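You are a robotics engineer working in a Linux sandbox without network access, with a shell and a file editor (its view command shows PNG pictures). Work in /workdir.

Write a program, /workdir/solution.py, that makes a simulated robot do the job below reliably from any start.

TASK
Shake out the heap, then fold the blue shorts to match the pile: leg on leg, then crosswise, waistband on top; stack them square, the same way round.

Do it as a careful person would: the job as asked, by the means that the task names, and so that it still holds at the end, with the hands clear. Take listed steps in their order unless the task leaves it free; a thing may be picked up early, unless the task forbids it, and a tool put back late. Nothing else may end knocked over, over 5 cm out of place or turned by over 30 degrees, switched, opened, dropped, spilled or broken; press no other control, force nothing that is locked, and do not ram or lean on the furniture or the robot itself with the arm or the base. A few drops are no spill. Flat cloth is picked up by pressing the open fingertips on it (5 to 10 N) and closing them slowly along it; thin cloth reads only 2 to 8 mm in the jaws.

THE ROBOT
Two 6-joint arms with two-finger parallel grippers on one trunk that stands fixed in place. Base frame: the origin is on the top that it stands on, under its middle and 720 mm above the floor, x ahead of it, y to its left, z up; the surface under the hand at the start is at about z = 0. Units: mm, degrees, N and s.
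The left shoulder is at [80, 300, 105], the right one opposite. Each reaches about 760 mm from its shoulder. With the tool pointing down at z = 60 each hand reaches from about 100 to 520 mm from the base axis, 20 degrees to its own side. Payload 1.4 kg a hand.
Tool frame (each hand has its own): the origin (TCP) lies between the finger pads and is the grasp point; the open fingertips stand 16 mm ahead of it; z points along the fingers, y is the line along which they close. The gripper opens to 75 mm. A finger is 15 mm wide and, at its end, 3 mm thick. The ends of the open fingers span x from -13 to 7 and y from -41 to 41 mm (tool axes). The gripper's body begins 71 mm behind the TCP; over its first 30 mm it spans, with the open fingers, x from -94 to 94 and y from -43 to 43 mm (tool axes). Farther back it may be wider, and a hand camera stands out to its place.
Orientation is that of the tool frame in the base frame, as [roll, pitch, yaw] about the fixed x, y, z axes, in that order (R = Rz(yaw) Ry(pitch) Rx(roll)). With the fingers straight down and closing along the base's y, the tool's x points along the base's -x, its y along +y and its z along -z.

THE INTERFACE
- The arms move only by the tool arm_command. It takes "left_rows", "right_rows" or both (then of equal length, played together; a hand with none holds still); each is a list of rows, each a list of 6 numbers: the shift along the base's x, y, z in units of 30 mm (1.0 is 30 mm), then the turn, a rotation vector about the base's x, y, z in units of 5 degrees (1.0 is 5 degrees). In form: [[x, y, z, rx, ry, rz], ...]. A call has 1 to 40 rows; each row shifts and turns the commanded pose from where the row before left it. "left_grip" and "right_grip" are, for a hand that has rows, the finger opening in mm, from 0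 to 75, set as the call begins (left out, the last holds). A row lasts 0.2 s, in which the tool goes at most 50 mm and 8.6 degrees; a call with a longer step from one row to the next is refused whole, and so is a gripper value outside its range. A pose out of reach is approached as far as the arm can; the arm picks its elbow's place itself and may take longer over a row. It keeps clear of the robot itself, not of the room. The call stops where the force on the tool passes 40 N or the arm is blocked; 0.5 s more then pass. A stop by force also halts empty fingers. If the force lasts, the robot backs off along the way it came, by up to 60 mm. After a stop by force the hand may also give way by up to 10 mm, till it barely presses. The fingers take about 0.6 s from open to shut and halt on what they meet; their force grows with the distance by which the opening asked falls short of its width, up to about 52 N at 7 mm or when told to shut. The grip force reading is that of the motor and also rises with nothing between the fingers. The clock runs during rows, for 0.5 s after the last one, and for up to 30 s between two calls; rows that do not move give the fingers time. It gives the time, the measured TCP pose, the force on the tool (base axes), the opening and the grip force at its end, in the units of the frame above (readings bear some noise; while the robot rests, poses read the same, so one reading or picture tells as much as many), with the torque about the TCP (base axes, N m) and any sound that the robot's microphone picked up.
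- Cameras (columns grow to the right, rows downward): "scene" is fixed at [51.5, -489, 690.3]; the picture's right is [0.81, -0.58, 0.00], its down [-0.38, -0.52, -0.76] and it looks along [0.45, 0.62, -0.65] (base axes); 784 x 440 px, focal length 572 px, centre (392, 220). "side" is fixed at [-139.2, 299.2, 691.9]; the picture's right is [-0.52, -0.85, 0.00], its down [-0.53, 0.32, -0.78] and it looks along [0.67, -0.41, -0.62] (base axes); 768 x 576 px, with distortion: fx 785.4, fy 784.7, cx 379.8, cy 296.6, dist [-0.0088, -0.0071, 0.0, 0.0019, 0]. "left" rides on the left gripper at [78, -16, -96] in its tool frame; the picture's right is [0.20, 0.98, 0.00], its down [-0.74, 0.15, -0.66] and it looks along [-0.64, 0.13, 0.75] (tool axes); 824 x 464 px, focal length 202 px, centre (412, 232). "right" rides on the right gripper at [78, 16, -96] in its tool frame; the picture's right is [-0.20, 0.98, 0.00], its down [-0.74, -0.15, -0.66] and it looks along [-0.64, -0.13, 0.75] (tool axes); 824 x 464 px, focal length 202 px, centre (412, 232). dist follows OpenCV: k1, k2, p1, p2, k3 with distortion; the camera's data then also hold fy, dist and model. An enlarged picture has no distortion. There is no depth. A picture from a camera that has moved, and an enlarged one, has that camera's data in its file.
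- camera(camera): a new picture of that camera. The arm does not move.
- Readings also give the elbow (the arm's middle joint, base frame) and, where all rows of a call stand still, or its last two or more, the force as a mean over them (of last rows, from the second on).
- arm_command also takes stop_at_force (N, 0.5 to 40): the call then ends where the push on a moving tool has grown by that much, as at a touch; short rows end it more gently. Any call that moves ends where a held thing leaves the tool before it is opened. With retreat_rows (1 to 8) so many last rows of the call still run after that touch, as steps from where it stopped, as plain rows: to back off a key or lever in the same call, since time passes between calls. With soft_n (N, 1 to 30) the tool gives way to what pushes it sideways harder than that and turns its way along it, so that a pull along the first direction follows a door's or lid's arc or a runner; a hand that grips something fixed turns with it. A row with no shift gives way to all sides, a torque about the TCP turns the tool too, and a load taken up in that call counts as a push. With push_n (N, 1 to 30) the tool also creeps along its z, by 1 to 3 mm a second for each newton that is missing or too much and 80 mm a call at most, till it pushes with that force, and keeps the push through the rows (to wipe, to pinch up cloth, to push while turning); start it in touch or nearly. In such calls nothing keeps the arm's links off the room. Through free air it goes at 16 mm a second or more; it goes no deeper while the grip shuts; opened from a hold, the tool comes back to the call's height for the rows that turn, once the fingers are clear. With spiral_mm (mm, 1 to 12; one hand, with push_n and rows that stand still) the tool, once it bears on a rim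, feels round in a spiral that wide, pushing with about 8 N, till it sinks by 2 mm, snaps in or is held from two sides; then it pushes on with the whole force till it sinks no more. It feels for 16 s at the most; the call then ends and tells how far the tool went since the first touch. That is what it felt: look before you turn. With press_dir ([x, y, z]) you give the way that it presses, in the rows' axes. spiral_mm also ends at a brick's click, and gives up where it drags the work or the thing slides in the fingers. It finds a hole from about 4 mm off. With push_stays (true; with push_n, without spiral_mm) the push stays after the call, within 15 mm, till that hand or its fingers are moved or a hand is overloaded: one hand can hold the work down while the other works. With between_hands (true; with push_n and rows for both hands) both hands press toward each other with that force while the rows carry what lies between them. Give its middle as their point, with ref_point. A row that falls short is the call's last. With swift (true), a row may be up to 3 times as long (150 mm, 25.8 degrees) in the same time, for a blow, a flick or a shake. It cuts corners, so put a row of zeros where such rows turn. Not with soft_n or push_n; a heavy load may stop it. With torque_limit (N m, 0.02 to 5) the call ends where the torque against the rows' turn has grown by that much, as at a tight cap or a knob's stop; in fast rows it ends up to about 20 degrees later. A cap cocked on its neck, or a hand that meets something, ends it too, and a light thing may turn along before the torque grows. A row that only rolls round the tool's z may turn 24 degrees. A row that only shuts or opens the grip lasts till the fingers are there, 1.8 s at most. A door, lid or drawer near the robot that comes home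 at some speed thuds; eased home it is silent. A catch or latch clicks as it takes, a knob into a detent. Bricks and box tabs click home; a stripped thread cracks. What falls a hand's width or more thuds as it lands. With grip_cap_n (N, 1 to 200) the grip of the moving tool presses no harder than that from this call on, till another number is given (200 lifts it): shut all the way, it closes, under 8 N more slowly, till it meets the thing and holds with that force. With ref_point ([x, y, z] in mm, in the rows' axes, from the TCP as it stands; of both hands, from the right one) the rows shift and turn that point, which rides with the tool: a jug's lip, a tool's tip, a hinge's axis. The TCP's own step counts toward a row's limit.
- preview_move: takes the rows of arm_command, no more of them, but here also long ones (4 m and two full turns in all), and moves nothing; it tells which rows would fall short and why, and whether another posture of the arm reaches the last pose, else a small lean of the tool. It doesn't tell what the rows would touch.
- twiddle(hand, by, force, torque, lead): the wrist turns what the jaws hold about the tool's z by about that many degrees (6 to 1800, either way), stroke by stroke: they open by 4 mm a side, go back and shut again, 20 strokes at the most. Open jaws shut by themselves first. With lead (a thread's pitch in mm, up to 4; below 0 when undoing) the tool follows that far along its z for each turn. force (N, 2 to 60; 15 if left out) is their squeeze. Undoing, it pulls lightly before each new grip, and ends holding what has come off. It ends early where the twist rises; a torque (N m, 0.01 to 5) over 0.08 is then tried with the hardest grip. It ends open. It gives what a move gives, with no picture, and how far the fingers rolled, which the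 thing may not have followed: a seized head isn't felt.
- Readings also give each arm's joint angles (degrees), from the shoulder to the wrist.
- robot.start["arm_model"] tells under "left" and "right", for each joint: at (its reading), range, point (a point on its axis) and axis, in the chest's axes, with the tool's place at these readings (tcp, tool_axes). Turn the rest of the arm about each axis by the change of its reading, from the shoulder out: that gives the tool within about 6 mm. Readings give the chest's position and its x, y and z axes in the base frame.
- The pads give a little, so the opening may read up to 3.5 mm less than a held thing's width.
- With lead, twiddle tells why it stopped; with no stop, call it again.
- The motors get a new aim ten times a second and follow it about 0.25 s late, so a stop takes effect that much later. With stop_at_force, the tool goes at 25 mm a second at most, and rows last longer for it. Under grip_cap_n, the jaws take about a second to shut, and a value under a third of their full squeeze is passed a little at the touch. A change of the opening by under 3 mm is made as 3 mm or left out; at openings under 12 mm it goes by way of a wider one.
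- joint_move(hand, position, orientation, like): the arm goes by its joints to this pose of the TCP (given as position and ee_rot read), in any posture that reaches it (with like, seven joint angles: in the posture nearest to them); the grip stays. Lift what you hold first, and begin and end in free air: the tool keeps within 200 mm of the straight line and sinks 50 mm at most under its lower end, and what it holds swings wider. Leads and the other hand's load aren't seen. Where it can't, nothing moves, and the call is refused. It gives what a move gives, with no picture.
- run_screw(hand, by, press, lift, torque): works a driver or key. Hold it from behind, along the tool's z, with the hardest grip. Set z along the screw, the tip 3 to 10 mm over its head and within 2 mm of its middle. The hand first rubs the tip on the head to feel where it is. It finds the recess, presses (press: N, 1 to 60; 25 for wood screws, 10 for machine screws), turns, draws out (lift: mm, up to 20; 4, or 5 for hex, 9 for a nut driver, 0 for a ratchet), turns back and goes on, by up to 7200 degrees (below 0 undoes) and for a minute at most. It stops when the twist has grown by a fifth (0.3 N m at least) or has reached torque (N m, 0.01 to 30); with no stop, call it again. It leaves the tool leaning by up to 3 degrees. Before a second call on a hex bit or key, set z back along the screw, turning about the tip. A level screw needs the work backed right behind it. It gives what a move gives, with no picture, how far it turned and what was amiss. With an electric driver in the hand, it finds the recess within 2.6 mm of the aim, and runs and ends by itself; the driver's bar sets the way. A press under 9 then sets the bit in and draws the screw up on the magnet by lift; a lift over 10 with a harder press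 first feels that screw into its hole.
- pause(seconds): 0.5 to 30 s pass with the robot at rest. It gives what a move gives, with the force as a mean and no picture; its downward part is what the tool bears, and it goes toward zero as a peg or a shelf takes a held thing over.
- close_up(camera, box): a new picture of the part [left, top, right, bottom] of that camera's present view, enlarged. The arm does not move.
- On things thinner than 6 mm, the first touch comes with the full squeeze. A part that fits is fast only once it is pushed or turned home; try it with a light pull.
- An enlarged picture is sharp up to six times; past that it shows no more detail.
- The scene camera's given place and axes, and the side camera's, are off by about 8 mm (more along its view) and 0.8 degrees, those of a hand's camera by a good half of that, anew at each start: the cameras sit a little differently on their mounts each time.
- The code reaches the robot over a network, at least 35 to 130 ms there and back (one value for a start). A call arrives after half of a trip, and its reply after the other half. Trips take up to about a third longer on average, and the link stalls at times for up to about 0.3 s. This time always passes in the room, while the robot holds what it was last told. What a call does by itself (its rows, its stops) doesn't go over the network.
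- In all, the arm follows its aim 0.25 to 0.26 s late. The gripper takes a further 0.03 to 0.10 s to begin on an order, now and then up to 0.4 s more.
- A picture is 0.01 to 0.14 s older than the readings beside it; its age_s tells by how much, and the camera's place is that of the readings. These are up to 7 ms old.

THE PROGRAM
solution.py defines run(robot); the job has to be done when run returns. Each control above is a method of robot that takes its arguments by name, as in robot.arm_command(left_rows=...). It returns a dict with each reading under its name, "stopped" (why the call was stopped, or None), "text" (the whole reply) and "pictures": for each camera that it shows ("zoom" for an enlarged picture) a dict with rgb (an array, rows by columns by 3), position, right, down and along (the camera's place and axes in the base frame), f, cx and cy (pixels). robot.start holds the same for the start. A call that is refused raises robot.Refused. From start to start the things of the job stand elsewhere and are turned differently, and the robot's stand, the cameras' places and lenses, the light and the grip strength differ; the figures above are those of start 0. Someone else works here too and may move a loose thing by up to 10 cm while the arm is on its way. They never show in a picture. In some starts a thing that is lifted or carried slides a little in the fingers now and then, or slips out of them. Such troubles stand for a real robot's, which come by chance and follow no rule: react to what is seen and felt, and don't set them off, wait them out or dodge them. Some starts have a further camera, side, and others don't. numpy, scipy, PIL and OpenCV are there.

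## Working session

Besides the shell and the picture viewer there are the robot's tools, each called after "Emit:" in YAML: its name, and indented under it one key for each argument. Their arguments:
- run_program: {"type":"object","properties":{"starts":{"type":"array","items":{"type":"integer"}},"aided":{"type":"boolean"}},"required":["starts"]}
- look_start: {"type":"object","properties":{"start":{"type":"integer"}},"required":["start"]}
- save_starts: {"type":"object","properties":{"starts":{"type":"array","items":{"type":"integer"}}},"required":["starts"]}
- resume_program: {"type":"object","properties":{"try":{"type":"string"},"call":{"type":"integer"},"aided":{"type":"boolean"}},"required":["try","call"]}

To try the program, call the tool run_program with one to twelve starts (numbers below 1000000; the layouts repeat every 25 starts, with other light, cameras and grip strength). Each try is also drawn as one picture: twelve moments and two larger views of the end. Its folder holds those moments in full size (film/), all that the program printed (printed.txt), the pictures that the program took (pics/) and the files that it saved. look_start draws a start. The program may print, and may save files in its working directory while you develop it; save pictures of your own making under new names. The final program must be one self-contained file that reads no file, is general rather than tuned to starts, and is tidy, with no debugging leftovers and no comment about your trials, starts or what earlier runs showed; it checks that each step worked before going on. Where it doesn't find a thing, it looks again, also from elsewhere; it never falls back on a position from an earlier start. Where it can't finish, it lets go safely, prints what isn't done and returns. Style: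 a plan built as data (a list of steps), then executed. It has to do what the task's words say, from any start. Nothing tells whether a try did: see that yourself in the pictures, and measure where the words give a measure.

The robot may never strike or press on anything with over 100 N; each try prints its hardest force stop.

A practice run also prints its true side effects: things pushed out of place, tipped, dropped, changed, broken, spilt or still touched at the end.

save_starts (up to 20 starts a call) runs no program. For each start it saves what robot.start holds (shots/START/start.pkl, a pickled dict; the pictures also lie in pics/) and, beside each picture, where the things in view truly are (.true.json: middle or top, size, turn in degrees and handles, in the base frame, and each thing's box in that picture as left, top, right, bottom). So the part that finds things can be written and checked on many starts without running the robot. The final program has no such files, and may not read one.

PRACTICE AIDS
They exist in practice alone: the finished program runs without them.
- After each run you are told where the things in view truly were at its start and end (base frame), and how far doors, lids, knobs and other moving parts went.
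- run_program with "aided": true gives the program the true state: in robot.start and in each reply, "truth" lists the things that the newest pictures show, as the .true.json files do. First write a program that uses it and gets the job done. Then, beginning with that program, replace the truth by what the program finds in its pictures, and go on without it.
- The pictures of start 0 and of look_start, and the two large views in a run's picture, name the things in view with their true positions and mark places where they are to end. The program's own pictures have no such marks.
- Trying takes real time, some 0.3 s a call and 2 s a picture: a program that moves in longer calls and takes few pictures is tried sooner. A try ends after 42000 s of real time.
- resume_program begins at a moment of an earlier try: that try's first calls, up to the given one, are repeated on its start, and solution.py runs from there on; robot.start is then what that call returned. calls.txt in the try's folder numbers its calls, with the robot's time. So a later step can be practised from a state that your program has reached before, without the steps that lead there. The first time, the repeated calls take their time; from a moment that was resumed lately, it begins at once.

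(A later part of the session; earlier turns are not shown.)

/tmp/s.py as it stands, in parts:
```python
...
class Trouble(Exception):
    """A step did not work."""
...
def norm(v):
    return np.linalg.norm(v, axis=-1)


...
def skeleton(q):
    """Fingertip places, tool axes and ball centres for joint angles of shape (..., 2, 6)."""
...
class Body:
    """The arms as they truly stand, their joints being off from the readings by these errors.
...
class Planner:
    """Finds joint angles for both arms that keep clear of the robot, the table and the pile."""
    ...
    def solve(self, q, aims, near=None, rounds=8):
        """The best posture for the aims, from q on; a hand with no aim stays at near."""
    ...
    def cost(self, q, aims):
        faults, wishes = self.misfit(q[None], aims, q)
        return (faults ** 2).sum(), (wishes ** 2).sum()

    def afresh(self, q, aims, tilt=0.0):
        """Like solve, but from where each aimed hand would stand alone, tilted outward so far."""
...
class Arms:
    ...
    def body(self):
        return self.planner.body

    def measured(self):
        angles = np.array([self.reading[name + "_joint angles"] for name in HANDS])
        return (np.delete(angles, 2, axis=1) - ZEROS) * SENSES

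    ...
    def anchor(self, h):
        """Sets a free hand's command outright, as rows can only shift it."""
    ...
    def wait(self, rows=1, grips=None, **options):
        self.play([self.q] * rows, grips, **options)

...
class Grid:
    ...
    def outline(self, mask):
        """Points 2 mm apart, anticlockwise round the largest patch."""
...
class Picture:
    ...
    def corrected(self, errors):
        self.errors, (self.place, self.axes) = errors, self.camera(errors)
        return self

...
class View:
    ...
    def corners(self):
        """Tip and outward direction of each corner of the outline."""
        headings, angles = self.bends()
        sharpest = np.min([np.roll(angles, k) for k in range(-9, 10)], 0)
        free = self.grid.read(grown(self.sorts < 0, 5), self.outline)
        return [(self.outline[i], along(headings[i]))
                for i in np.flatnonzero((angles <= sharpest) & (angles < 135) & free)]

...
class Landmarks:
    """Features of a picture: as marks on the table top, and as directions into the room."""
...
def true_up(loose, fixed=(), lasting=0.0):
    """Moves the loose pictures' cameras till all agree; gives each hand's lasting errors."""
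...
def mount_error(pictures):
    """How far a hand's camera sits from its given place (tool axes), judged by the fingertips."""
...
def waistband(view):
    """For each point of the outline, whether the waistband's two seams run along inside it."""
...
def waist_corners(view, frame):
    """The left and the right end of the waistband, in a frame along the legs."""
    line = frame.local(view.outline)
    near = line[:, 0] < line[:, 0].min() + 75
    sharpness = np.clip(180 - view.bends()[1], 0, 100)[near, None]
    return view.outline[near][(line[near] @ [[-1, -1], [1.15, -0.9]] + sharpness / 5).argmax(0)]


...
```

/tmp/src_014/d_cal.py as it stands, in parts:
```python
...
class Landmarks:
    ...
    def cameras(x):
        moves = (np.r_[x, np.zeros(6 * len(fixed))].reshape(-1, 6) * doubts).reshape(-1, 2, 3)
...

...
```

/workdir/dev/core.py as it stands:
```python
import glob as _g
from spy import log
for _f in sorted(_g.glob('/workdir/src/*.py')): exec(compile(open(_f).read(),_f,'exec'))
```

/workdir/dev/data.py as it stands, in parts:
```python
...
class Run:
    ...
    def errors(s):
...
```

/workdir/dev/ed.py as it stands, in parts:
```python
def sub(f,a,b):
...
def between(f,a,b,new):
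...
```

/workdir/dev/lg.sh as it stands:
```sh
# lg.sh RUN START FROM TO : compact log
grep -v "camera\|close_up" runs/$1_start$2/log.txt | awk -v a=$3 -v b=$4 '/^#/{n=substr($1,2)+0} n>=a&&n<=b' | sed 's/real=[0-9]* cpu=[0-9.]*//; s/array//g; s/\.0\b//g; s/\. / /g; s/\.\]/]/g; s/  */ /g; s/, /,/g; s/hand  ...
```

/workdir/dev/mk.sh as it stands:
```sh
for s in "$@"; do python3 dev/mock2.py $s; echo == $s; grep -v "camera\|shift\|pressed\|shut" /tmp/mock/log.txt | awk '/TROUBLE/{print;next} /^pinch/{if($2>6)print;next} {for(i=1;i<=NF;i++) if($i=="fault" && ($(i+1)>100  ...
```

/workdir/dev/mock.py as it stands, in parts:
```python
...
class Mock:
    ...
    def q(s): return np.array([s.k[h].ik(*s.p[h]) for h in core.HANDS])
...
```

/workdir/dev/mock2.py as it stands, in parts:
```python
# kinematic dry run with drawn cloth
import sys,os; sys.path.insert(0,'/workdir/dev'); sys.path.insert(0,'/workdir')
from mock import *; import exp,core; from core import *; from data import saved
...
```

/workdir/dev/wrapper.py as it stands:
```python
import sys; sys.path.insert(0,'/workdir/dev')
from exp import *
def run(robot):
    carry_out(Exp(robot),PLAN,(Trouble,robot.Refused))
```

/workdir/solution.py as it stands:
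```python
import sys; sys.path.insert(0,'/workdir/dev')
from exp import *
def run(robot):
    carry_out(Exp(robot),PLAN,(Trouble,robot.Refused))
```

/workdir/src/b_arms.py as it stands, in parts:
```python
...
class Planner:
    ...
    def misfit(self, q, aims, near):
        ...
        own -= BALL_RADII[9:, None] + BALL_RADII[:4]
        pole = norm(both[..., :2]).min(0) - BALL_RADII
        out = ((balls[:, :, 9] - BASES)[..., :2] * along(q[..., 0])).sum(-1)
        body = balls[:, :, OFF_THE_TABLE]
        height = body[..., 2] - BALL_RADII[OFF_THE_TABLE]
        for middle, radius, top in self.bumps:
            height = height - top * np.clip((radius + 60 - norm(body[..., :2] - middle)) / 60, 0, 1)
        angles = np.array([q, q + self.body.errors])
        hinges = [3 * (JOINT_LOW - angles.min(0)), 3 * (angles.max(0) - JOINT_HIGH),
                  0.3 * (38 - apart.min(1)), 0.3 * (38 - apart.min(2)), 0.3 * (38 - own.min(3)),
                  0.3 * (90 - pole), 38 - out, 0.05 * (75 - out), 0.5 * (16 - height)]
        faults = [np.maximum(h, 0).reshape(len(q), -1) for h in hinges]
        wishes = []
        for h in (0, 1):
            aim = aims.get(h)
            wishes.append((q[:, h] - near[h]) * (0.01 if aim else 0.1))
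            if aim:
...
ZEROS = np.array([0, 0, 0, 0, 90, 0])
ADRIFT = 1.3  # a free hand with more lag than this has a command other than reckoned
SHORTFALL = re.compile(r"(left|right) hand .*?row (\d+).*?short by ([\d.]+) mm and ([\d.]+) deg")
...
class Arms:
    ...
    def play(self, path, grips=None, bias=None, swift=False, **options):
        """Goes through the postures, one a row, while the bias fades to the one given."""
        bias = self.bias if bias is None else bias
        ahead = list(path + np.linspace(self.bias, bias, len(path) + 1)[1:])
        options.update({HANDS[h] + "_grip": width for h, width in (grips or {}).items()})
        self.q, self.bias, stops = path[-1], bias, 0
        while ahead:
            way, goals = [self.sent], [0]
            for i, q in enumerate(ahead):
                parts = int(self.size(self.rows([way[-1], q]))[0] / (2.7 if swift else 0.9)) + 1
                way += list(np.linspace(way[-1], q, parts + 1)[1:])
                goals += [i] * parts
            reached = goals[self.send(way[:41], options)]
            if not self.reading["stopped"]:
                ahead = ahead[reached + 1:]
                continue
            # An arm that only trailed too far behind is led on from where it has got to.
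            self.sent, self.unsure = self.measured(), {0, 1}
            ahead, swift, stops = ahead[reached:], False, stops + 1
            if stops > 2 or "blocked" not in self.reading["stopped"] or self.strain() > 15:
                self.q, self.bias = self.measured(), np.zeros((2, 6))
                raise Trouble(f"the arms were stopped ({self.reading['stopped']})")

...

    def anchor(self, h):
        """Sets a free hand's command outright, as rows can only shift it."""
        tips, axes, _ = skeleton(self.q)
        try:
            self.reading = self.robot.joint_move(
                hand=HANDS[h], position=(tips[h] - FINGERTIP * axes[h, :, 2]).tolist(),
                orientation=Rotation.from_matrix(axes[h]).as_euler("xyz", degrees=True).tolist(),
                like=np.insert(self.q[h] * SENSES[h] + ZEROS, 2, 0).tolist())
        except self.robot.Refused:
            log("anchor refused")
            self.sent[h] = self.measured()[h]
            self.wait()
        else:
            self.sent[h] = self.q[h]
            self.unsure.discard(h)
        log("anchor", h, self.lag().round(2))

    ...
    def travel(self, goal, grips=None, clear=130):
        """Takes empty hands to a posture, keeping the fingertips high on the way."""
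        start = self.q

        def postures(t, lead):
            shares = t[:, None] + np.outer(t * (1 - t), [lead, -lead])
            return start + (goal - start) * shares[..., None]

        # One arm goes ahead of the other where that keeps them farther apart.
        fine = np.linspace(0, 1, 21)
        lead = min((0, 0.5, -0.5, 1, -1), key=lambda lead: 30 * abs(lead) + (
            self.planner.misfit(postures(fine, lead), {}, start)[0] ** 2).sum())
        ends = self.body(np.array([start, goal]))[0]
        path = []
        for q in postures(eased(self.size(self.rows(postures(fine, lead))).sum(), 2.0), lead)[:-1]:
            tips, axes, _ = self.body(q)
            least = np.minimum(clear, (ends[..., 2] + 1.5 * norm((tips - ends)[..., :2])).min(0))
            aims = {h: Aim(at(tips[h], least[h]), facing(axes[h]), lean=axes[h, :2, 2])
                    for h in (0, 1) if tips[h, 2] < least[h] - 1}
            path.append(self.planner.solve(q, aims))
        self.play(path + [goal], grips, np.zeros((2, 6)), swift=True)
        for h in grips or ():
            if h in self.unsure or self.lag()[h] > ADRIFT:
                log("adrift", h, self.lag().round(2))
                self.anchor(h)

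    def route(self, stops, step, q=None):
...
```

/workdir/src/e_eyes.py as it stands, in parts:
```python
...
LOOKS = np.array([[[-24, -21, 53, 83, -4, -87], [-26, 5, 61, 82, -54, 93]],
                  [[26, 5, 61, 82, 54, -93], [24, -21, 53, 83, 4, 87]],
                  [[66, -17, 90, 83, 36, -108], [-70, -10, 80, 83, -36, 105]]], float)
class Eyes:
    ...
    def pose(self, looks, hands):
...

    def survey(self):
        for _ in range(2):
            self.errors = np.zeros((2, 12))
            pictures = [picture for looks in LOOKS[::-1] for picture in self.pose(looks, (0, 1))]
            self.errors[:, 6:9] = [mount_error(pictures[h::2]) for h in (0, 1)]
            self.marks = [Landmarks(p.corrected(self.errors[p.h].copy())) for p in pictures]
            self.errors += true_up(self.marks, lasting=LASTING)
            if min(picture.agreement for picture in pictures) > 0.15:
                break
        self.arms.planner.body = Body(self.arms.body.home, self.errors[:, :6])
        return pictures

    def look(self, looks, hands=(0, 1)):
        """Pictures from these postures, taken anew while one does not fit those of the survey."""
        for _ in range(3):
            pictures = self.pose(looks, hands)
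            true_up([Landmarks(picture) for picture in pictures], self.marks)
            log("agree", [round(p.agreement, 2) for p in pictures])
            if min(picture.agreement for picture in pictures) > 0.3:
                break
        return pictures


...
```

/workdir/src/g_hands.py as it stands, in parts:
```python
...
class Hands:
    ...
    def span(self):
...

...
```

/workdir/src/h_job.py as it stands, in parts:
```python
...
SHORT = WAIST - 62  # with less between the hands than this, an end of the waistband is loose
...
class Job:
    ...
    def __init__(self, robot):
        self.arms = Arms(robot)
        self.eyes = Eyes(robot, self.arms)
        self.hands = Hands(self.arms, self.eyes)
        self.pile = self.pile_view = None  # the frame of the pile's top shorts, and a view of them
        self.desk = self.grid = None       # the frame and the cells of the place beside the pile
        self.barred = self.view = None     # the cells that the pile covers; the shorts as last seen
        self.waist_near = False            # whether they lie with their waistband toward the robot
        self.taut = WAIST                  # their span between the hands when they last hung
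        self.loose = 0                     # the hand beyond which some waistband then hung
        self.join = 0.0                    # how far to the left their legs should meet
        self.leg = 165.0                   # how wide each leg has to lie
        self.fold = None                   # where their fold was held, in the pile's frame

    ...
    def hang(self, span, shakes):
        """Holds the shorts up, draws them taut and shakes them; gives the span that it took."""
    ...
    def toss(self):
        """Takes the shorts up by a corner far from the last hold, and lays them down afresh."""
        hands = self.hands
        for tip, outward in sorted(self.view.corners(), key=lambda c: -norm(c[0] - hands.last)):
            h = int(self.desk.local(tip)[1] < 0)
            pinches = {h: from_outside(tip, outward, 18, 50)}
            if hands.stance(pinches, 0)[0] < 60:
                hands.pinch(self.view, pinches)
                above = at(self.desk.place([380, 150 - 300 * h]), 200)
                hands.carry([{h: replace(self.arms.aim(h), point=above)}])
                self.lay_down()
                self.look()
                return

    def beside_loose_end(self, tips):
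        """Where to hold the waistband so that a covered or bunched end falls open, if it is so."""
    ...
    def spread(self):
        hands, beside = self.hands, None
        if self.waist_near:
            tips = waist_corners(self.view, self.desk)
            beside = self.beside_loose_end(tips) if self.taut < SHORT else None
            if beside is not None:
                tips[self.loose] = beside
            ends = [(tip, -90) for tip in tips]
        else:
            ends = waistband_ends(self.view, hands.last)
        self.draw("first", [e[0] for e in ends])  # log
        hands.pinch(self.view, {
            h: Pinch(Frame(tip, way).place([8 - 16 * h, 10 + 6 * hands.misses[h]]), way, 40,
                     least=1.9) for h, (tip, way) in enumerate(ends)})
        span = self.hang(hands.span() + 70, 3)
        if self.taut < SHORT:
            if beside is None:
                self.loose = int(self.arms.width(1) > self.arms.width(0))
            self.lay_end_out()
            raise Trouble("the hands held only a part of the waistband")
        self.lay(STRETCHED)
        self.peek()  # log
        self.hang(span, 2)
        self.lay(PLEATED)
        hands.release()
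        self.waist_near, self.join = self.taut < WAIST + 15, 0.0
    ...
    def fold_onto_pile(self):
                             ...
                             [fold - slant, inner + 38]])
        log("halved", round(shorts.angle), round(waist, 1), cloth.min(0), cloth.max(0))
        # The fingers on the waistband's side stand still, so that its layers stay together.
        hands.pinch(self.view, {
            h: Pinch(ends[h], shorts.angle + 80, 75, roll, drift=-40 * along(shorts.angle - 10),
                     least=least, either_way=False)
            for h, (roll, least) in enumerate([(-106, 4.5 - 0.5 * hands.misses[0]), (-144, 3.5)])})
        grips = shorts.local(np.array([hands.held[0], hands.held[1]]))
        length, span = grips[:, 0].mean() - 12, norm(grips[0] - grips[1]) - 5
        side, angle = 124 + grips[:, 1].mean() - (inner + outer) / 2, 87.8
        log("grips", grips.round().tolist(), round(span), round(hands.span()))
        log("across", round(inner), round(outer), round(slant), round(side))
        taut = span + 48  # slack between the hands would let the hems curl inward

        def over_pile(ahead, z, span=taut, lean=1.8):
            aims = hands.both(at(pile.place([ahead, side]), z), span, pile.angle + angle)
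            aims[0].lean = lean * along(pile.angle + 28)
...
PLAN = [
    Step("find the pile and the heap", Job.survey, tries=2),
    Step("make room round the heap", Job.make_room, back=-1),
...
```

View /workdir/view/a.jpg

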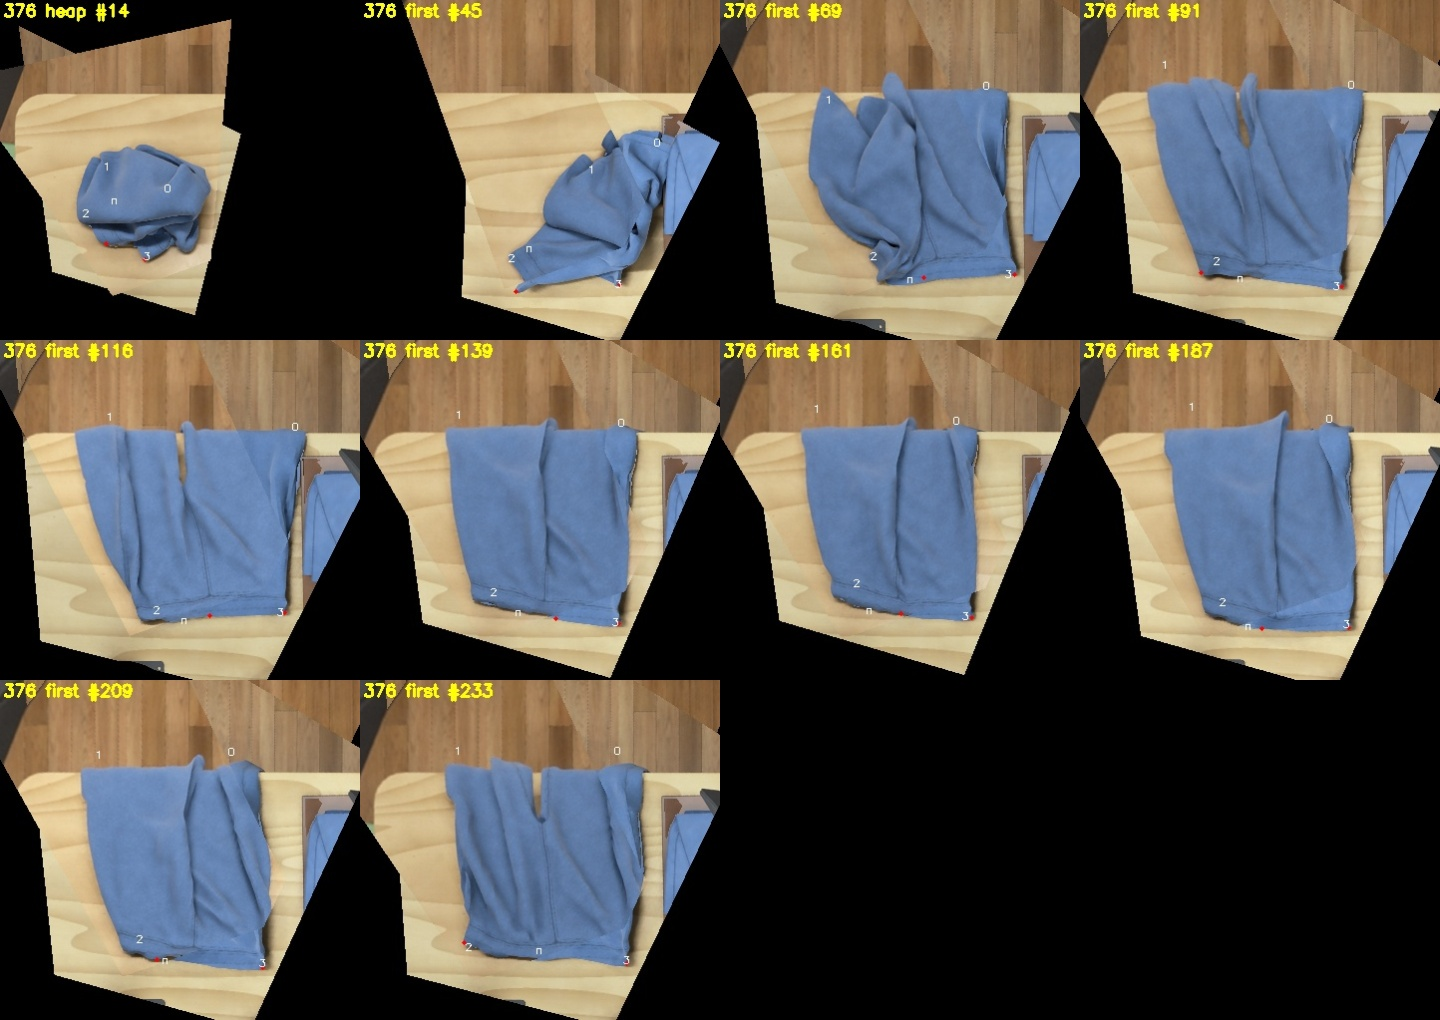

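```bash
cd /workdir; sh dev/lg.sh 043 379 121 168 200; for r in 040_start379 040_start404 036_start354 042_start387; do grep -E "^(placed|end|grips)" runs/$r/log.txt | sed 's/\.0\b//g; s/, /,/g' | cut -c1-200; done; ls runs/043_start379/pics | tail -22 | tr '\n' ' '
```

```text
#123 t=204.1 15 {'left_grip': 75,'right_grip': 75} L[458 25 78] F[1 0 0] w74.9/0 R[248 23 77] F[0 0 1] w74.5/0 n[205 241 4] 
#126 t=205.6 3 L[465 22 56] F[-1 0 0] w74.9/0 R[253 19 51] F[-1 -0 1] w74.5/0 n[205 241 4] 
#127 t=206.3 1 L[460 26 37] F[1 -0 0] w74.9/0 R[254 20 43] F[-0 -0 0] w74.5/0 n[205 241 4] 
#128 t=207.1 1 L[460 26 32] F[-2 1 1] w74.9/0 R[254 20 43] F[-0 0 2] w74.5/0 n[205 241 4] 
offs [[-4,2,-7],[-0,0,0]]
#129 t=208.7 5 L[462 24 19] F[-4 2 11] w74.9/0 R[257 21 26] F[-5 -1 16] w74.5/0 n[205 240 4] 
#130 t=213 14 {'grip_cap_n': 25,'left_grip': 0,'right_grip': 0} L[465 46 19] F[1 -4 14] w9.1/28 R[266 49 27] F[-1 -4 13] w10.8/20 n[212 235 5] 
#131 t=214.3 1 {'grip_cap_n': 45,'left_grip': 0,'right_grip': 0} L[465 45 19] F[-1 -2 13] w7.7/46 R[266 50 27] F[-1 -5 13] w7.3/54 n[212 235 6] 
#132 t=215.1 1 {'grip_cap_n': 200,'left_grip': 0,'right_grip': 0} L[465 45 19] F[-2 -2 13] w7.7/46 R[266 50 27] F[-1 -4 14] w7.3/53 n[212 235 6] 
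TRY 7 {0: (4.5,75,7.7,([-0.1,20.6,3.7])),1: (3.5,75,7.3,([10.9,30.5,7.9]))}
#133 t=216.6 4 L[463 41 43] F[2 -1 0] w7.7/46 R[261 47 48] F[0 1 -1] w7/50 n[212 235 4] 
grips [[252,237],[222,53]] 181 189
across -1 266 11 136
#134 t=223.5 28 {} L[299 -254 321] F[-0 -2 -5] w6.6/42 R[289 -454 332] F[-1 5 -3] w5.9/44 n[264 -476 72] 
span 191 [-71 39 30 56 -33 -115] [71 68 -14]
#136 t=229.2 23 L[511 -281 87] F[-3 2 2] w6.6/42 R[504 -465 89] F[-5 1 -0] w5.6/43 n[269 -466 33] 
#137 t=230.3 1 L[517 -282 80] F[-3 2 2] w7/42 R[514 -465 86] F[-5 2 0] w5.6/43 n[276 -469 39] 
#138 t=231.1 1 L[518 -281 80] F[-2 1 3] w7/41 R[515 -466 87] F[-3 2 1] w5.6/43 n[277 -469 40] 
placed 2 [[227,222],[218,48]] [78 66]
#139 t=232.1 1 {'left_grip': 30,'right_grip': 30} L[524 -276 77] F[-1 -1 1] w29.7/0 R[525 -471 87] F[-4 2 -0] w29.7/0 n[276 -468 40] 
#140 t=234.5 9 L[534 -269 101] F[1 -2 -1] w29.7/0 R[550 -474 162] F[-0 -0 -1] w29.7/0 n[276 -468 39] 
#141 t=238.3 16 {'left_grip': 75,'right_grip': 75} L[423 299 406] F[1 -0 2] w74.9/0 R[251 -182 490] F[0 0 1] w74.9/0 n[276 -468 39] 
#142 t=239.1 1 L[421 298 405] F[2 1 2] w74.9/0 R[252 -182 491] F[1 -1 2] w74.9/0 n[276 -468 39] 
agree [np.float64(0.86),np.float64(0.82)]
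#145 t=242.3 9 {'right_grip': 75} L[421 298 405] F[1 1 1] w74.9/0 R[275 -518 348] F[-0 0 0] w74.9/0 n[276 -468 39] 
#146 t=243 1 L[421 298 405] F[1 1 2] w74.9/0 R[276 -516 350] F[0 0 1] w74.9/0 n[276 -468 39] 
agree [np.float64(0.77)]
end [[82,280,44],[153,290,44],[16,159,100],[13,175,43],[-20,33,39]] quad [[82,282],[-22,30],[243,-4],[285,233]] 101 pile [-1 -9] -1 [434,-359]
lack -5
#149 t=247.1 14 {'right_grip': 40} L[293 428 276] F[2 -0 1] w74.9/0 R[318 -350 142] F[0 0 1] w39.9/0 n[276 -468 39] 
#150 t=249.5 9 L[292 430 276] F[2 0 2] w74.9/0 R[319 -353 67] F[0 1 2] w39.9/0 n[276 -468 40] 
#151 t=250.9 4 L[292 430 276] F[1 0 2] w74.9/0 R[324 -354 130] F[-0 -2 -1] w39.9/0 n[276 -468 39] 
#152 t=252.8 5 {'right_grip': 40} L[292 430 276] F[1 1 1] w74.9/0 R[530 -292 133] F[-4 -0 -3] w39.9/0 n[276 -468 39] 
#153 t=255.2 9 L[292 430 276] F[1 1 -0] w74.9/0 R[533 -292 75] F[-4 -0 4] w39.9/0 n[276 -468 39] 
#154 t=256.6 4 L[292 430 276] F[1 0 1] w74.9/0 R[530 -291 126] F[2 0 1] w39.9/0 n[276 -468 39] 
#155 t=258.4 4 {'right_grip': 40} L[292 430 276] F[-0 1 1] w74.9/0 R[514 -469 145] F[-1 1 -2] w39.9/0 n[276 -468 39] 
#156 t=260.8 9 L[292 430 276] F[-0 2 1] w74.9/0 R[515 -470 71] F[-1 -0 4] w39.9/0 n[276 -468 39] 
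#157 t=262.4 4 L[292 430 276] F[1 -0 1] w74.9/0 R[515 -470 117] F[3 -2 0] w39.9/0 n[276 -468 39] 
#158 t=265.4 10 {'left_grip': 75,'right_grip': 75} L[413 298 406] F[0 -0 -2] w74.9/0 R[248 -182 485] F[-0 -0 1] w74.9/0 n[276 -468 39] 
#159 t=266.2 1 L[413 298 406] F[-0 0 -1] w74.9/0 R[248 -182 485] F[-0 -1 1] w74.9/0 n[276 -468 39] 
agree [np.float64(0.87),np.float64(0.84)]
#162 t=269.3 9 {'right_grip': 75} L[413 298 406] F[-1 -0 0] w74.9/0 R[274 -515 346] F[-0 0 -0] w74.9/0 n[276 -468 39] 
#163 t=270.1 1 L[413 298 406] F[-0 1 -1] w74.9/0 R[275 -514 347] F[0 0 0] w74.9/0 n[276 -468 39] 
agree [np.float64(0.78)]
end [[82,280,44],[153,290,44],[10,161,87],[13,175,43],[-20,33,39]] quad [[82,282],[-22,30],[244,-8],[292,230]] 87 pile [-1 -9] -1 [434,-359]
edges [-22 -3 19 21]
grips [[246,238],[226,48]] 186 186
placed 10 [[233,213],[223,36]] [79. 69.]
end [[116,238,46],[162,245,53],[13,170,67],[27,196,60],[-16,17,43]] quad [[29,203],[-17,13],[252,-10],[277,239]] 90 pile [-2. -8.] -1 [434,-359]
end [[122,220,44],[159,242,52],[11,167,66],[27,195,59],[-15,16,43]] quad [[30,201],[-15,10],[254,-10],[276,242]] 90 pile [ -1. -86.] 7 [447,-282]
end [[122,222,44],[159,243,52],[52,142,70],[28,194,60],[-15,16,41]] quad [[30,201],[-16,7],[253,-9],[264,245]] 96 pile [ -2. -85.] 7 [447,-283]
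end [[122,222,44],[159,243,52],[52,145,70],[28,194,60],[-16,16,41]] quad [[30,201],[-16,6],[245,-22],[265,243]] 95 pile [ -2. -85.] 7 [447,-283]
grips [[248,249],[221,46]] 200 204
placed 10 [[237,229],[223,35]] [75. 67.]
end [[69,265,46],[150,283,44],[1,163,82],[12,199,57],[-21,19,42]] quad [[68,276],[-24,10],[251,-9],[270,245]] 91 pile [  0. -10.] -1 [434,-359]
end [[68,273,44],[152,285,44],[-3,164,82],[10,201,53],[-21,22,42]] quad [[66,287],[-24,12],[249,-8],[266,256]] 90 pile [ 0. -9.] -1 [434,-360]
end [[68,273,44],[152,285,44],[-7,166,70],[9,202,49],[-21,22,42]] quad [[66,287],[-24,12],[246,-11],[268,256]] 78 pile [ 0. -9.] -1 [434,-360]
grips [[242,243],[232,47]] 191 196
placed 10 [[237,228],[231,40]] [66. 66.]
end [[88,253,44],[113,65,43],[33,155,62],[7,194,60],[-23,17,43]] quad [[86,266],[-25,13],[247,-8],[265,238]] 98 pile [  0. -10.] 0 [434,-359]
end [[87,254,44],[113,65,43],[33,155,62],[7,195,59],[-23,17,43]] quad [[85,267],[-25,13],[247,-8],[263,241]] 98 pile [  0. -10.] 0 [434,-359]
end [[86,255,44],[113,65,43],[33,155,61],[7,195,59],[-23,17,43]] quad [[83,268],[-25,13],[247,-8],[263,241]] 98 pile [  0. -10.] 0 [434,-359]
end [[86,255,44],[113,65,43],[35,158,54],[2,195,59],[-24,16,44]] quad [[83,269],[-25,12],[251,-10],[271,237]] 95 pile [  0. -10.] 0 [434,-359]
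grips [[256,248],[224,48]] 198 198
placed 10 [[240,231],[232,38]] [72. 68.]
end [[116,284,59],[154,286,44],[5,143,56],[63,147,62],[30,-22,50]] quad [[278,262],[116,284],[25,-25],[266,9]] 99 pile [-1. -7.] -2 [447,-342]
end [[116,281,63],[154,286,44],[18,160,59],[64,151,61],[31,-13,58]] quad [[300,253],[116,281],[27,-16],[273,3]] 85 pile [-1. -7.] -2 [447,-342]
150_left.json 150_left.png 151_right.json 151_right.png 162_scene.json 162_scene.png 171_left.json 171_left.png 172_right.json 172_right.png 175_right.json 175_right.png 176_zoom.json 176_zoom.png 190_left.json 190_left.png 191_right.json 191_right.png 194_right.json 194_right.png 195_zoom.json 195_zoom.png 
```

```bash
cd /workdir; cat > /tmp/e1.py <<'E'
import sys; sys.path.insert(0,'/workdir/dev')
from ed import *
sub('b_arms','''        hinges = [3 * (JOINT_LOW - angles.min(0)),''','''        # High up, where the arms move fast, an elbow that is nearly straight could snap through.
        low = JOINT_LOW + np.clip((tips[..., 2:] - 370) / 5, 0, 16) * np.eye(6)[2]
        hinges = [3 * (low - angles.min(0)),''')
sub('b_arms','''        while ahead:
            way, goals''','''        while ahead:
            for h in np.flatnonzero(self.measured()[:, 2] < STRAIGHT):
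                log("snapped", h)
                self.anchor(h, ahead[0])
            way, goals''')
sub('b_arms','''ADRIFT = 1.3 ''','''STRAIGHT = 12  # an elbow that reads less has snapped through, and rows can't bring it back
ADRIFT = 1.3 ''')
sub('b_arms','''    def anchor(self, h):
        """Sets a free hand's command outright, as rows can only shift it."""
        tips, axes, _ = skeleton(self.q)''','''    def anchor(self, h, q):
        """Sets a hand's command to a posture outright, as rows can only shift it."""
        tips, axes, _ = skeleton(q)''')
sub('b_arms','like=np.insert(self.q[h] *','like=np.insert(q[h] *')
sub('b_arms','''            self.sent[h] = self.measured()[h]
            self.wait()
        else:
            self.sent[h] = self.q[h]
''','''            self.sent[h] = self.measured()[h]
        else:
            self.sent[h] = q[h]
''')
sub('b_arms','''                self.anchor(h)
''','''                self.anchor(h, goal)
''')
between('e_eyes','    def survey(self):','    def look(self, looks','''    def survey(self):
        """Pictures from all postures; their fit gives the errors of the joints and the cameras."""
        self.errors, chance = np.zeros((2, 12)), np.random.default_rng(0)
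        pictures = [picture for looks in LOOKS[::-1] for picture in self.pose(looks, (0, 1))]
        seats = np.pad([mount_error(pictures[h::2]) for h in (0, 1)], [(0, 0), (6, 3)])
        # A fit that has locked on to chance likenesses is begun again from other errors.
        for attempt in range(8):
            self.errors = seats + chance.normal(0, 0.6 * LASTING, (2, 12)) * (attempt > 0)
            self.marks = [Landmarks(p.corrected(self.errors[p.h].copy())) for p in pictures]
            self.errors += true_up(self.marks, lasting=LASTING)
            shares = [picture.agreement for picture in pictures]
            log("survey", np.round(shares, 2).tolist())
            if min(shares) > 0.15 and np.mean(shares) > 0.57 - 0.03 * attempt:
                self.arms.planner.body = Body(self.arms.body.home, self.errors[:, :6])
                return pictures
        raise Trouble("the pictures do not fit together")

''')
sub('h_job','Job.survey, tries=2','Job.survey, tries=3')
sub('h_job','grips[:, 0].mean() - 12','grips[:, 0].mean() - 7')
E
cat dev/ed.py; python3 /tmp/e1.py; sed -n '/def survey/,/def look/p' src/e_eyes.py | tail -8; cat dev/mock2.py
```

```text
def sub(f,a,b):
    s=open(f).read(); assert s.count(a)==1,(f,a,s.count(a)); open(f,'w').write(s.replace(a,b))
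def between(f,a,b,new):
    s=open(f).read(); i=s.index(a); j=s.index(b,i) if b else len(s); open(f,'w').write(s[:i]+new+s[j:])
            self.marks = [Landmarks(p.corrected(self.errors[p.h].copy())) for p in pictures]
            self.errors += true_up(self.marks, lasting=LASTING)
            if min(picture.agreement for picture in pictures) > 0.15:
                break
        self.arms.planner.body = Body(self.arms.body.home, self.errors[:, :6])
        return pictures

    def look(self, looks, hands=(0, 1)):
# kinematic dry run with drawn cloth
import sys,os; sys.path.insert(0,'/workdir/dev'); sys.path.insert(0,'/workdir')
from mock import *; import exp,core; from core import *; from data import saved
os.environ['START']=sys.argv[1]; os.makedirs('/tmp/mock',exist_ok=True); os.chdir('/tmp/mock'); open('log.txt','w')
m=Mock(int(sys.argv[1])%25)
class Fake:
    def __init__(s,P): s.P=np.array(P,float); s.place=np.zeros(3); s.axes=np.eye(3)
    def sort(s,pts): return 2*filled(s.g,s.P).astype(np.float32)-1
    def lines(s,pts): return np.zeros(pts.shape[:2])+.1
def fake(e,P): f=Fake(P); f.g=e.grid; return View(e.grid,[f])
def stackview(j): f=Fake(j.pile.place(FOLDED)); f.g=Grid(j.pile.place(MIDDLE),230,2.); return View(f.g,[f],50)
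def survey(s):
    t=s.r.truth['folded shorts']; s.pile=Frame(Frame(np.array(t['centre'][:2]),t['yaw']-90).place([-136,-145]),t['yaw']-90); c=s.pile.place([136,145])
    s.arms.planner.bumps[2:]=[(c,180,45)]; s.desk=Frame(np.array([0,np.clip(c[1]+410,-40,175)]),0); s.grid=Grid(s.desk.place([400,0]),(340,360),2.); s.arms.travel(LOOKS[0])
    oc=s.oc(); F=Frame(oc[3][:2],heading(oc[2]-oc[3])); s.view=fake(s,F.place([[-50,0],[150,20],[150,-200],[-80,-200]]))
    core.heap_holds=lambda v:((F.place([-13,2])+SH,along(F.angle+111)),(F.place([69,23])+SH,along(F.angle+68)))
SH=np.zeros(2)
def look(s):
    if int(sys.argv[1])%25==13 and not SH.any(): SH[:]=70,-100; return s.arms.travel(LOOKS[0],{0:75,1:75})
    z1=s.arms.tips()[1,2]; t=s.arms.tips()[:,:2]; s.arms.travel(LOOKS[0],{0:75,1:75}); f=Frame(t.mean(0),heading(t[0]-t[1])-90); T=s.r.truth['blue shorts']
    pair=s.arms.q is not None and z1>200
    if pair: f=s.f
    s.f=f; G=6 if pair else 22
    if abs(f.angle)<5:
        T['own_corners']=[list(p)+[0] for p in f.place([[300,-250],[300,250],[0,180],[0,-180]])]; T['neck']=list(f.origin)+[0]; L=300
        s.view=fake(s,f.place([[-10,-175],[L,-250],[L,-G],[L-100,0],[L,G],[L,250],[-10,175]]))
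    else: s.view=fake(s,Frame(t[0]+[20,25],-80).place(HALVED))
exp.Exp.survey=survey; exp.Exp.look=look; exp.Exp.draw=lambda *a:0; core.bared=lambda *a:0; [setattr(t,'action',a) for t,a in((PLAN[0],survey),)]; _e=iter([-6,12,40 if os.environ.get('REDO') else 5,-6,12,5]); exp.Exp.see_stack=lambda j:(j.arms.travel(LOOKS[1]),j.arms.travel(np.array([LOOKS[1][0],LOOKS[2][1]])),(stackview(j),np.r_[0,0,0,next(_e)]))[2]; core.waistband=lambda v:np.ones(len(v.outline),bool); exp.waistband_ends=lambda v,n:[(p,-90) for p in waist_corners(v,Frame(np.zeros(2),0))]; exp.Exp.end=lambda s:s.view
def resume(s,run,start):
    survey(s); s.view=saved(run,start,os.environ.get('VIEW','half'))[0]; s.grid=s.view.grid
exp.Exp.resume=resume
_span=Hands.span; Hands.span=lambda s:min(_span(s),365)
import solution; solution.run(m)Traceback (most recent call last):
  File "/tmp/e1.py", line 3, in <module>
    sub('b_arms','''        hinges = [3 * (JOINT_LOW - angles.min(0)),''','''        # High up, where the arms move fast, an elbow that is nearly straight could snap through.
    ~~~^^^^^^^^^^^^^^^^^^^^^^^^^^^^^^^^^^^^^^^^^^^^^^^^^^^^^^^^^^^^^^^^^^^^^^^^^^^^^^^^^^^^^^^^^^^^^^^^^^^^^^^^^^^^^^^^^^^^^^^^^^^^^^^^^^^^^^^^^^^^^^^^^^^^^^^^^^^^^^^^^^^^^^^
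            low = JOINT_LOW + np.clip((tips[..., 2:] - 370) / 5, 0, 16) * np.eye(6)[2]
            ^^^^^^^^^^^^^^^^^^^^^^^^^^^^^^^^^^^^^^^^^^^^^^^^^^^^^^^^^^^^^^^^^^^^^^^^^^
            hinges = [3 * (low - angles.min(0)),''')
            ^^^^^^^^^^^^^^^^^^^^^^^^^^^^^^^^^^^^^^^^
  File "/workdir/dev/ed.py", line 2, in sub
    s=open(f).read(); assert s.count(a)==1,(f,a,s.count(a)); open(f,'w').write(s.replace(a,b))
      ~~~~^^^
FileNotFoundError: [Errno 2] No such file or directory: 'b_arms'
```

```bash
cd /workdir; sed -i "s/sub('\([a-h]_[a-z]*\)'/sub('src\/\1.py'/; s/between('\([a-h]_[a-z]*\)'/between('src\/\1.py'/" /tmp/e1.py; cat >> /tmp/e1.py <<'E'
J='src/h_job.py'
sub(J,'''        hands, beside = self.hands, None
        if self.waist_near:
            tips = waist_corners(self.view, self.desk)
            beside = self.beside_loose_end(tips) if self.taut < SHORT else None
            if beside is not None:
                tips[self.loose] = beside
''','''        hands, beside = self.hands, None
        if self.waist_near:
            tips = waist_corners(self.view, self.desk)
            if self.taut < SHORT and not self.inboard:
                beside = self.beside_loose_end(tips)
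            if beside is not None:
                tips[self.loose] = beside
''')
sub(J,'''        span = self.hang(hands.span() + 70, 3)
        if self.taut < SHORT:
            if beside is None:
''','''        span, self.inboard = self.hang(hands.span() + 70, 3), beside is not None
        if self.taut < SHORT:
            if not self.inboard:
''')
sub(J,'''        self.join = 0.0                    # how far''','''        self.inboard = False               # whether it was meant to, so as to fall open
        self.join = 0.0                    # how far''')
sub(J,'''        """Takes the shorts up by a corner far from the last hold, and lays them down afresh."""
        hands = self.hands
        for tip, outward in sorted(self.view.corners(), key=lambda c: -norm(c[0] - hands.last)):
''','''        """Takes the shorts up by a corner, best one at the waistband, and lays them down afresh."""
        hands, seams = self.hands, self.view.outline[waistband(self.view)]

        def rank(corner):
            return norm(seams - corner[0]).min() if len(seams) > 15 else -norm(corner[0] - hands.last)

        for tip, outward in sorted(self.view.corners(), key=rank):
''')
E
python3 /tmp/e1.py; cp dev/wrapper.py solution.py; sh dev/mk.sh 0 7 4 12 2>&1 | tail -30; grep placed /tmp/mock/log.txt; awk 'length>100' src/*.py | grep -v "log(" | head
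```

```text
The shorts lie folded on the pile.
== 0
pinch 13.1 [[-31.0, 41.0, 74.0, 48.0, -9.0, -27.0], [68.0, 21.0, 109.0, 29.0, 34.0, 57.0]] {0: (array([475.,  61.,   0.]), 0, -2), 1: (array([276.,  48.,   0.]), 0, 5)}
The shorts lie folded on the pile.
== 7
pinch 15.0 [[-40.0, 41.0, 74.0, 47.0, -13.0, -36.0], [65.0, 11.0, 119.0, 36.0, 24.0, 58.0]] {0: (array([439.,  -1.,   0.]), 0, -3), 1: (array([241., -13.,   0.]), 0, 3)}
The shorts lie folded on the pile.
== 4
pinch 14.7 [[-38.0, 43.0, 71.0, 44.0, -14.0, -31.0], [62.0, 11.0, 121.0, 27.0, 28.0, 52.0]] {0: (array([475.,   1.,   0.]), 0, -4), 1: (array([276., -12.,   0.]), 0, 5)}
The shorts lie folded on the pile.
== 12
pinch 14.2 [[-37.0, 41.0, 76.0, 41.0, -14.0, -30.0], [63.0, 14.0, 117.0, 28.0, 29.0, 53.0]] {0: (array([475.,  18.,   0.]), 0, -4), 1: (array([276.,   5.,   0.]), 0, 6)}
placed 2 [[223.0, 222.0], [216.0, 18.0]] [66. 66.]
            return norm(seams - corner[0]).min() if len(seams) > 15 else -norm(corner[0] - hands.last)
```

```bash
cd /workdir; python3 - <<'E'
import sys; sys.path.insert(0,'dev')
from ed import *
sub('src/h_job.py','''        def rank(corner):
            return norm(seams - corner[0]).min() if len(seams) > 15 else -norm(corner[0] - hands.last)

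        for tip, outward in sorted(self.view.corners(), key=rank):
''','''        def rank(tip):
            return norm(seams - tip).min() if len(seams) > 15 else -norm(tip - hands.last)

        for tip, outward in sorted(self.view.corners(), key=lambda corner: rank(corner[0])):
''')
E
sh dev/mk.sh 0 | tail -3; grep -n "fault" /tmp/mock/log.txt | sed -n 8,34p | cut -c1-230; python3 - <<'E'
import sys; sys.path.insert(0,'/workdir/dev')
from core import *
np.set_printoptions(suppress=True,precision=0,linewidth=200)
q0=np.array([[-19.,0,40,76,-4,107],[40,1,40,63,5,-82]]); P=Planner(Body(np.array([[0,25,77,78,0,0.],[0,25,77,78,0,0]])))
for y in (-40,60,175):
  for x,z,sp in ((400,560,405),(450,470,405),(620,470,372),(620,470,250),(380,620,300)):
    aims={0:Aim(np.array([x,y+sp/2,z]),-90),1:Aim(np.array([x,y-sp/2,z]),90)}; q=P.solve(q0,aims,rounds=30); t,a,_=P.body(q)
    print(y,x,z,q.round().tolist(),np.degrees(np.arccos(-a[:,2,2])),round(P.cost(q,aims)[0],1))
E
```

```text
The shorts lie folded on the pile.
== 0
pinch 13.1 [[-31.0, 41.0, 74.0, 48.0, -9.0, -27.0], [68.0, 21.0, 109.0, 29.0, 34.0, 57.0]] {0: (array([475.,  61.,   0.]), 0, -2), 1: (array([276.,  48.,   0.]), 0, 5)}
12:#9 t=11.6 real=0 cpu=0.01 2  L[308. 192.  27.] F[0 0 0] w5/50 R[ 290. -433.  275.] F[0 0 0] w75/50 n[407 205   1]  fault 0.0 jump 3 q [[-23, -2, 129, 37, 6, 20], [-30, -10, 80, 80, 0, 0]]
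13:#10 t=13.0 real=0 cpu=0.03 4  L[314. 234.  27.] F[0 0 0] w5/50 R[ 290. -433.  275.] F[0 0 0] w75/50 n[407 205   1]  fault 0.0 jump 5 q [[-9, 6, 121, 49, 17, 33], [-30, -10, 80, 80, 0, 0]]
15:#11 t=15.6 real=1 cpu=0.28 10 {'swift': True, 'right_grip': 50.0} L[315. 233.  27.] F[0 0 0] w5/50 R[301. 106.  70.] F[0 0 0] w50.0/50 n[407 205   1]  fault 0.0 jump 12 q [[-5, 14, 113, 55, 17, 3], [61, 42, 59, 68, 19, 61]]
16:#12 t=17.2 real=1 cpu=0.03 5  L[317. 232.  27.] F[0 0 0] w5/50 R[311. 106.  40.] F[0 0 0] w50.0/50 n[407 205   1]  fault 0.0 jump 4 q [[-5, 20, 107, 62, 13, -12], [61, 42, 66, 60, 21, 60]]
18:#13 t=18.8 real=1 cpu=0.03 5  L[324. 242.  28.] F[0 0 0] w5/50 R[312.  94.  -9.] F[0 0 0] w50.0/50 n[407 205   1]  fault 0.0 jump 3 q [[-3, 20, 106, 62, 12, -12], [58, 50, 63, 62, 14, 58]]
19:#14 t=19.6 real=1 cpu=0.00 1 {'grip_cap_n': 25, 'right_grip': 0} L[324. 242.  28.] F[0 0 0] w5/50 R[312.  94.  -9.] F[0 0 0] w5/50 n[407 205   1]  fault 0.0 jump 0 q [[-3, 20, 106, 62, 12, -12], [58, 50, 63, 62, 14, 58]]
20:#15 t=20.4 real=1 cpu=0.00 1 {'grip_cap_n': 45, 'right_grip': 0} L[324. 242.  28.] F[0 0 0] w5/50 R[312.  94.  -9.] F[0 0 0] w5/50 n[407 205   1]  fault 0.0 jump 0 q [[-3, 20, 106, 62, 12, -12], [58, 50, 63, 62, 14, 58]]
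21:#16 t=21.2 real=1 cpu=0.00 1 {'grip_cap_n': 200, 'right_grip': 0} L[324. 242.  28.] F[0 0 0] w5/50 R[312.  94.  -9.] F[0 0 0] w5/50 n[407 205   1]  fault 0.0 jump 0 q [[-3, 20, 106, 62, 12, -12], [58, 50, 63, 62, 14, 58]]
23:#17 t=22.8 real=1 cpu=0.04 5  L[316. 231.  28.] F[0 0 0] w5/50 R[311.  93.  58.] F[0 0 0] w5/50 n[407 205   1]  fault 0.0 jump 5 q [[-8, 18, 109, 60, 10, -7], [59, 40, 64, 65, 18, 59]]
24:#18 t=26.4 real=1 cpu=0.16 15 {'swift': True} L[384. 259. 561.] F[0 0 0] w5/50 R[387. -43. 561.] F[0 0 0] w5/50 n[407 205   1]  fault 0.0 jump 14 q [[-17, -8, 46, 55, -6, 59], [30, 3, 46, 43, -6, 81]]
25:#19 t=28.0 real=1 cpu=0.03 5  L[384. 278. 562.] F[0 0 0] w5/50 R[387. -63. 562.] F[0 0 0] w5/50 n[407 205   1]  fault 0.1 jump 5 q [[-15, -8, 46, 57, -8, 73], [27, 1, 46, 48, -6, 93]]
26:#20 t=29.8 real=1 cpu=0.04 6  L[384. 297. 563.] F[0 0 0] w5/50 R[386. -82. 563.] F[0 0 0] w5/50 n[407 205   1]  fault 0.5 jump 7 q [[-13, -8, 46, 61, -9, 93], [25, 0, 46, 53, -5, 110]]
27:#21 t=31.6 real=1 cpu=0.04 6  L[384. 316. 563.] F[0 0 0] w5/50 R[ 387. -102.  563.] F[0 0 0] w5/50 n[407 205   1]  fault 0.7 jump 7 q [[-11, -8, 46, 62, -12, 102], [21, -1, 46, 55, -10, 115]]
28:#22 t=34.6 real=1 cpu=0.02 12 {'swift': True} L[384. 316. 563.] F[0 0 0] w5/50 R[ 387. -102.  563.] F[0 0 0] w5/50 n[407 205   1]  fault 0.6 jump 9 q [[-11, -8, 46, 62, -12, 102], [21, -1, 46, 55, -10, 115]]
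30:#23 t=41.4 real=1 cpu=0.31 31 {'swift': True} L[193. 254.  30.] F[0 0 0] w5/50 R[ 190. -122.   30.] F[0 0 0] w5/50 n[407 205   1]  fault 0.7 jump 14 q [[-28, -9, 137, 62, 4, 47], [45, 0, 127, 54, 0, 46]]
31:#24 t=42.8 real=1 cpu=0.03 4  L[191. 195.  30.] F[0 0 0] w5/50 R[ 190. -122.   30.] F[0 0 0] w5/50 n[407 205   1]  fault 0.0 jump 7 q [[-46, -11, 136, 56, 3, 42], [45, 0, 127, 54, 0, 46]]
32:#25 t=43.6 real=1 cpu=0.00 1 {'left_grip': 45, 'right_grip': 45} L[191. 195.  30.] F[0 0 0] w45/50 R[ 190. -122.   30.] F[0 0 0] w45/50 n[407 205   1]  fault 0.0 jump 0 q [[-46, -11, 136, 56, 3, 42], [45, 0, 127, 54, 0, 46]]
33:#26 t=45.0 real=1 cpu=0.03 4  L[190. 195.  95.] F[0 0 0] w45/50 R[ 190. -123.   95.] F[0 0 0] w45/50 n[407 205   1]  fault 0.0 jump 5 q [[-48, -16, 125, 71, 0, 39], [45, -5, 117, 68, 0, 46]]
34:#27 t=48.4 real=2 cpu=0.05 14 {'swift': True, 'left_grip': 75, 'right_grip': 75} L[251. 180. 486.] F[0 0 0] w75/50 R[ 415. -295.  408.] F[0 0 0] w75/50 n[407 205   1]  fault 0.0 jump 12 q [[-24, -21, 53, 83, -4, -87], [-26, 5, 
36:#28 t=52.2 real=2 cpu=0.44 16 {'swift': True, 'left_grip': 40.0, 'right_grip': 40.0} L[190. 202.  71.] F[0 0 0] w40.0/50 R[ 191. -131.   71.] F[0 0 0] w40.0/50 n[190  36   0]  fault 0.0 jump 10 q [[-47, -17, 131, 66, 0, 43], [5
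39:#31 t=53.4 real=2 cpu=0.02 3  L[190. 202.  41.] F[0 0 0] w40.0/50 R[ 191. -130.   41.] F[0 0 0] w40.0/50 n[190  36   0]  fault 0.0 jump 3 q [[-47, -15, 137, 58, 0, 43], [59, -1, 125, 56, 0, -31]]
41:#32 t=55.0 real=2 cpu=0.02 5  L[187. 199.   9.] F[0 0 0] w40.0/50 R[ 188. -130.    9.] F[0 0 0] w40.0/50 n[190  36   0]  fault 0.3 jump 2 q [[-49, -10, 141, 50, 0, 43], [59, 2, 130, 48, -1, -31]]
42:#33 t=55.8 real=2 cpu=0.00 1 {'grip_cap_n': 25, 'left_grip': 0, 'right_grip': 0} L[187. 199.   9.] F[0 0 0] w5/50 R[ 188. -130.    9.] F[0 0 0] w5/50 n[190  36   0]  fault 0.3 jump 0 q [[-49, -10, 141, 50, 0, 43], [59, 2, 130, 
43:#34 t=56.6 real=2 cpu=0.00 1 {'grip_cap_n': 45, 'left_grip': 0, 'right_grip': 0} L[187. 199.   9.] F[0 0 0] w5/50 R[ 188. -130.    9.] F[0 0 0] w5/50 n[190  36   0]  fault 0.3 jump 0 q [[-49, -10, 141, 50, 0, 43], [59, 2, 130, 
44:#35 t=57.4 real=2 cpu=0.00 1 {'grip_cap_n': 200, 'left_grip': 0, 'right_grip': 0} L[187. 199.   9.] F[0 0 0] w5/50 R[ 188. -130.    9.] F[0 0 0] w5/50 n[190  36   0]  fault 0.3 jump 0 q [[-49, -10, 141, 50, 0, 43], [59, 2, 130,
46:#36 t=58.6 real=2 cpu=0.02 3  L[187. 200.  59.] F[0 0 0] w5/50 R[ 187. -130.   59.] F[0 0 0] w5/50 n[190  36   0]  fault 0.2 jump 5 q [[-48, -16, 134, 63, 0, 42], [59, -3, 123, 60, 0, -31]]
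47:#37 t=62.0 real=2 cpu=0.14 14 {'swift': True} L[384. 311. 564.] F[0 0 0] w5/50 R[387. -98. 562.] F[0 0 0] w5/50 n[190  36   0]  fault 0.4 jump 18 q [[-11, -8, 46, 65, -11, 115], [42, -1, 46, 51, 7, -90]]
-40 400 560 [[-32.0, -5.0, 46.0, 60.0, -8.0, 110.0], [22.0, -7.0, 46.0, 62.0, 11.0, -107.0]] [79. 79.] 0.0
-40 450 470 [[-27.0, 3.0, 46.0, 68.0, -5.0, 107.0], [19.0, 1.0, 46.0, 70.0, 10.0, -97.0]] [63. 63.] 0.0
-40 620 470 [[-20.0, 22.0, 46.0, 32.0, -3.0, 115.0], [14.0, 20.0, 46.0, 33.0, 5.0, -100.0]] [80. 80.] 0.0
-40 620 470 [[-25.0, 25.0, 46.0, 26.0, -2.0, 115.0], [19.0, 22.0, 46.0, 31.0, 3.0, -101.0]] [83. 81.] 0.0
-40 380 620 [[-39.0, -5.0, 46.0, 45.0, -3.0, 110.0], [31.0, -8.0, 46.0, 48.0, 9.0, -97.0]] [93. 94.] 0.0
60 400 560 [[-17.0, -8.0, 46.0, 64.0, -7.0, 114.0], [34.0, -4.0, 46.0, 55.0, 6.0, -92.0]] [78. 83.] 0.0
60 450 470 [[-15.0, 1.0, 46.0, 73.0, -7.0, 111.0], [31.0, 4.0, 46.0, 64.0, 8.0, -92.0]] [60. 66.] 0.0
60 620 470 [[-11.0, 20.0, 46.0, 37.0, -5.0, 115.0], [23.0, 23.0, 46.0, 26.0, 5.0, -93.0]] [77. 85.] 0.0
60 620 470 [[-17.0, 21.0, 46.0, 34.0, -3.0, 115.0], [28.0, 26.0, 46.0, 19.0, 3.0, -93.0]] [79. 89.] 0.0
60 380 620 [[-26.0, -9.0, 46.0, 52.0, -7.0, 113.0], [43.0, -3.0, 46.0, 40.0, 6.0, -92.0]] [91. 97.] 0.0
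175 400 560 [[0.0, -7.0, 46.0, 63.0, -12.0, 114.0], [46.0, 3.0, 46.0, 44.0, 3.0, -86.0]] [78. 87.] 0.0
175 450 470 [[0.0, 2.0, 46.0, 72.0, -11.0, 114.0], [42.0, 10.0, 46.0, 53.0, 4.0, -87.0]] [60. 72.] 0.0
175 620 470 [[-1.0, 21.0, 46.0, 36.0, -10.0, 114.0], [32.0, 30.0, 46.0, 10.0, 2.0, -92.0]] [78. 94.] 0.0
175 620 470 [[-6.0, 20.0, 46.0, 37.0, -7.0, 115.0], [35.0, 36.0, 46.0, -3.0, -3.0, -94.0]] [ 77. 102.] 0.0
175 380 620 [[-8.0, -10.0, 46.0, 54.0, -10.0, 114.0], [51.0, 6.0, 46.0, 25.0, 1.0, -88.0]] [ 91. 103.] 0.0
```

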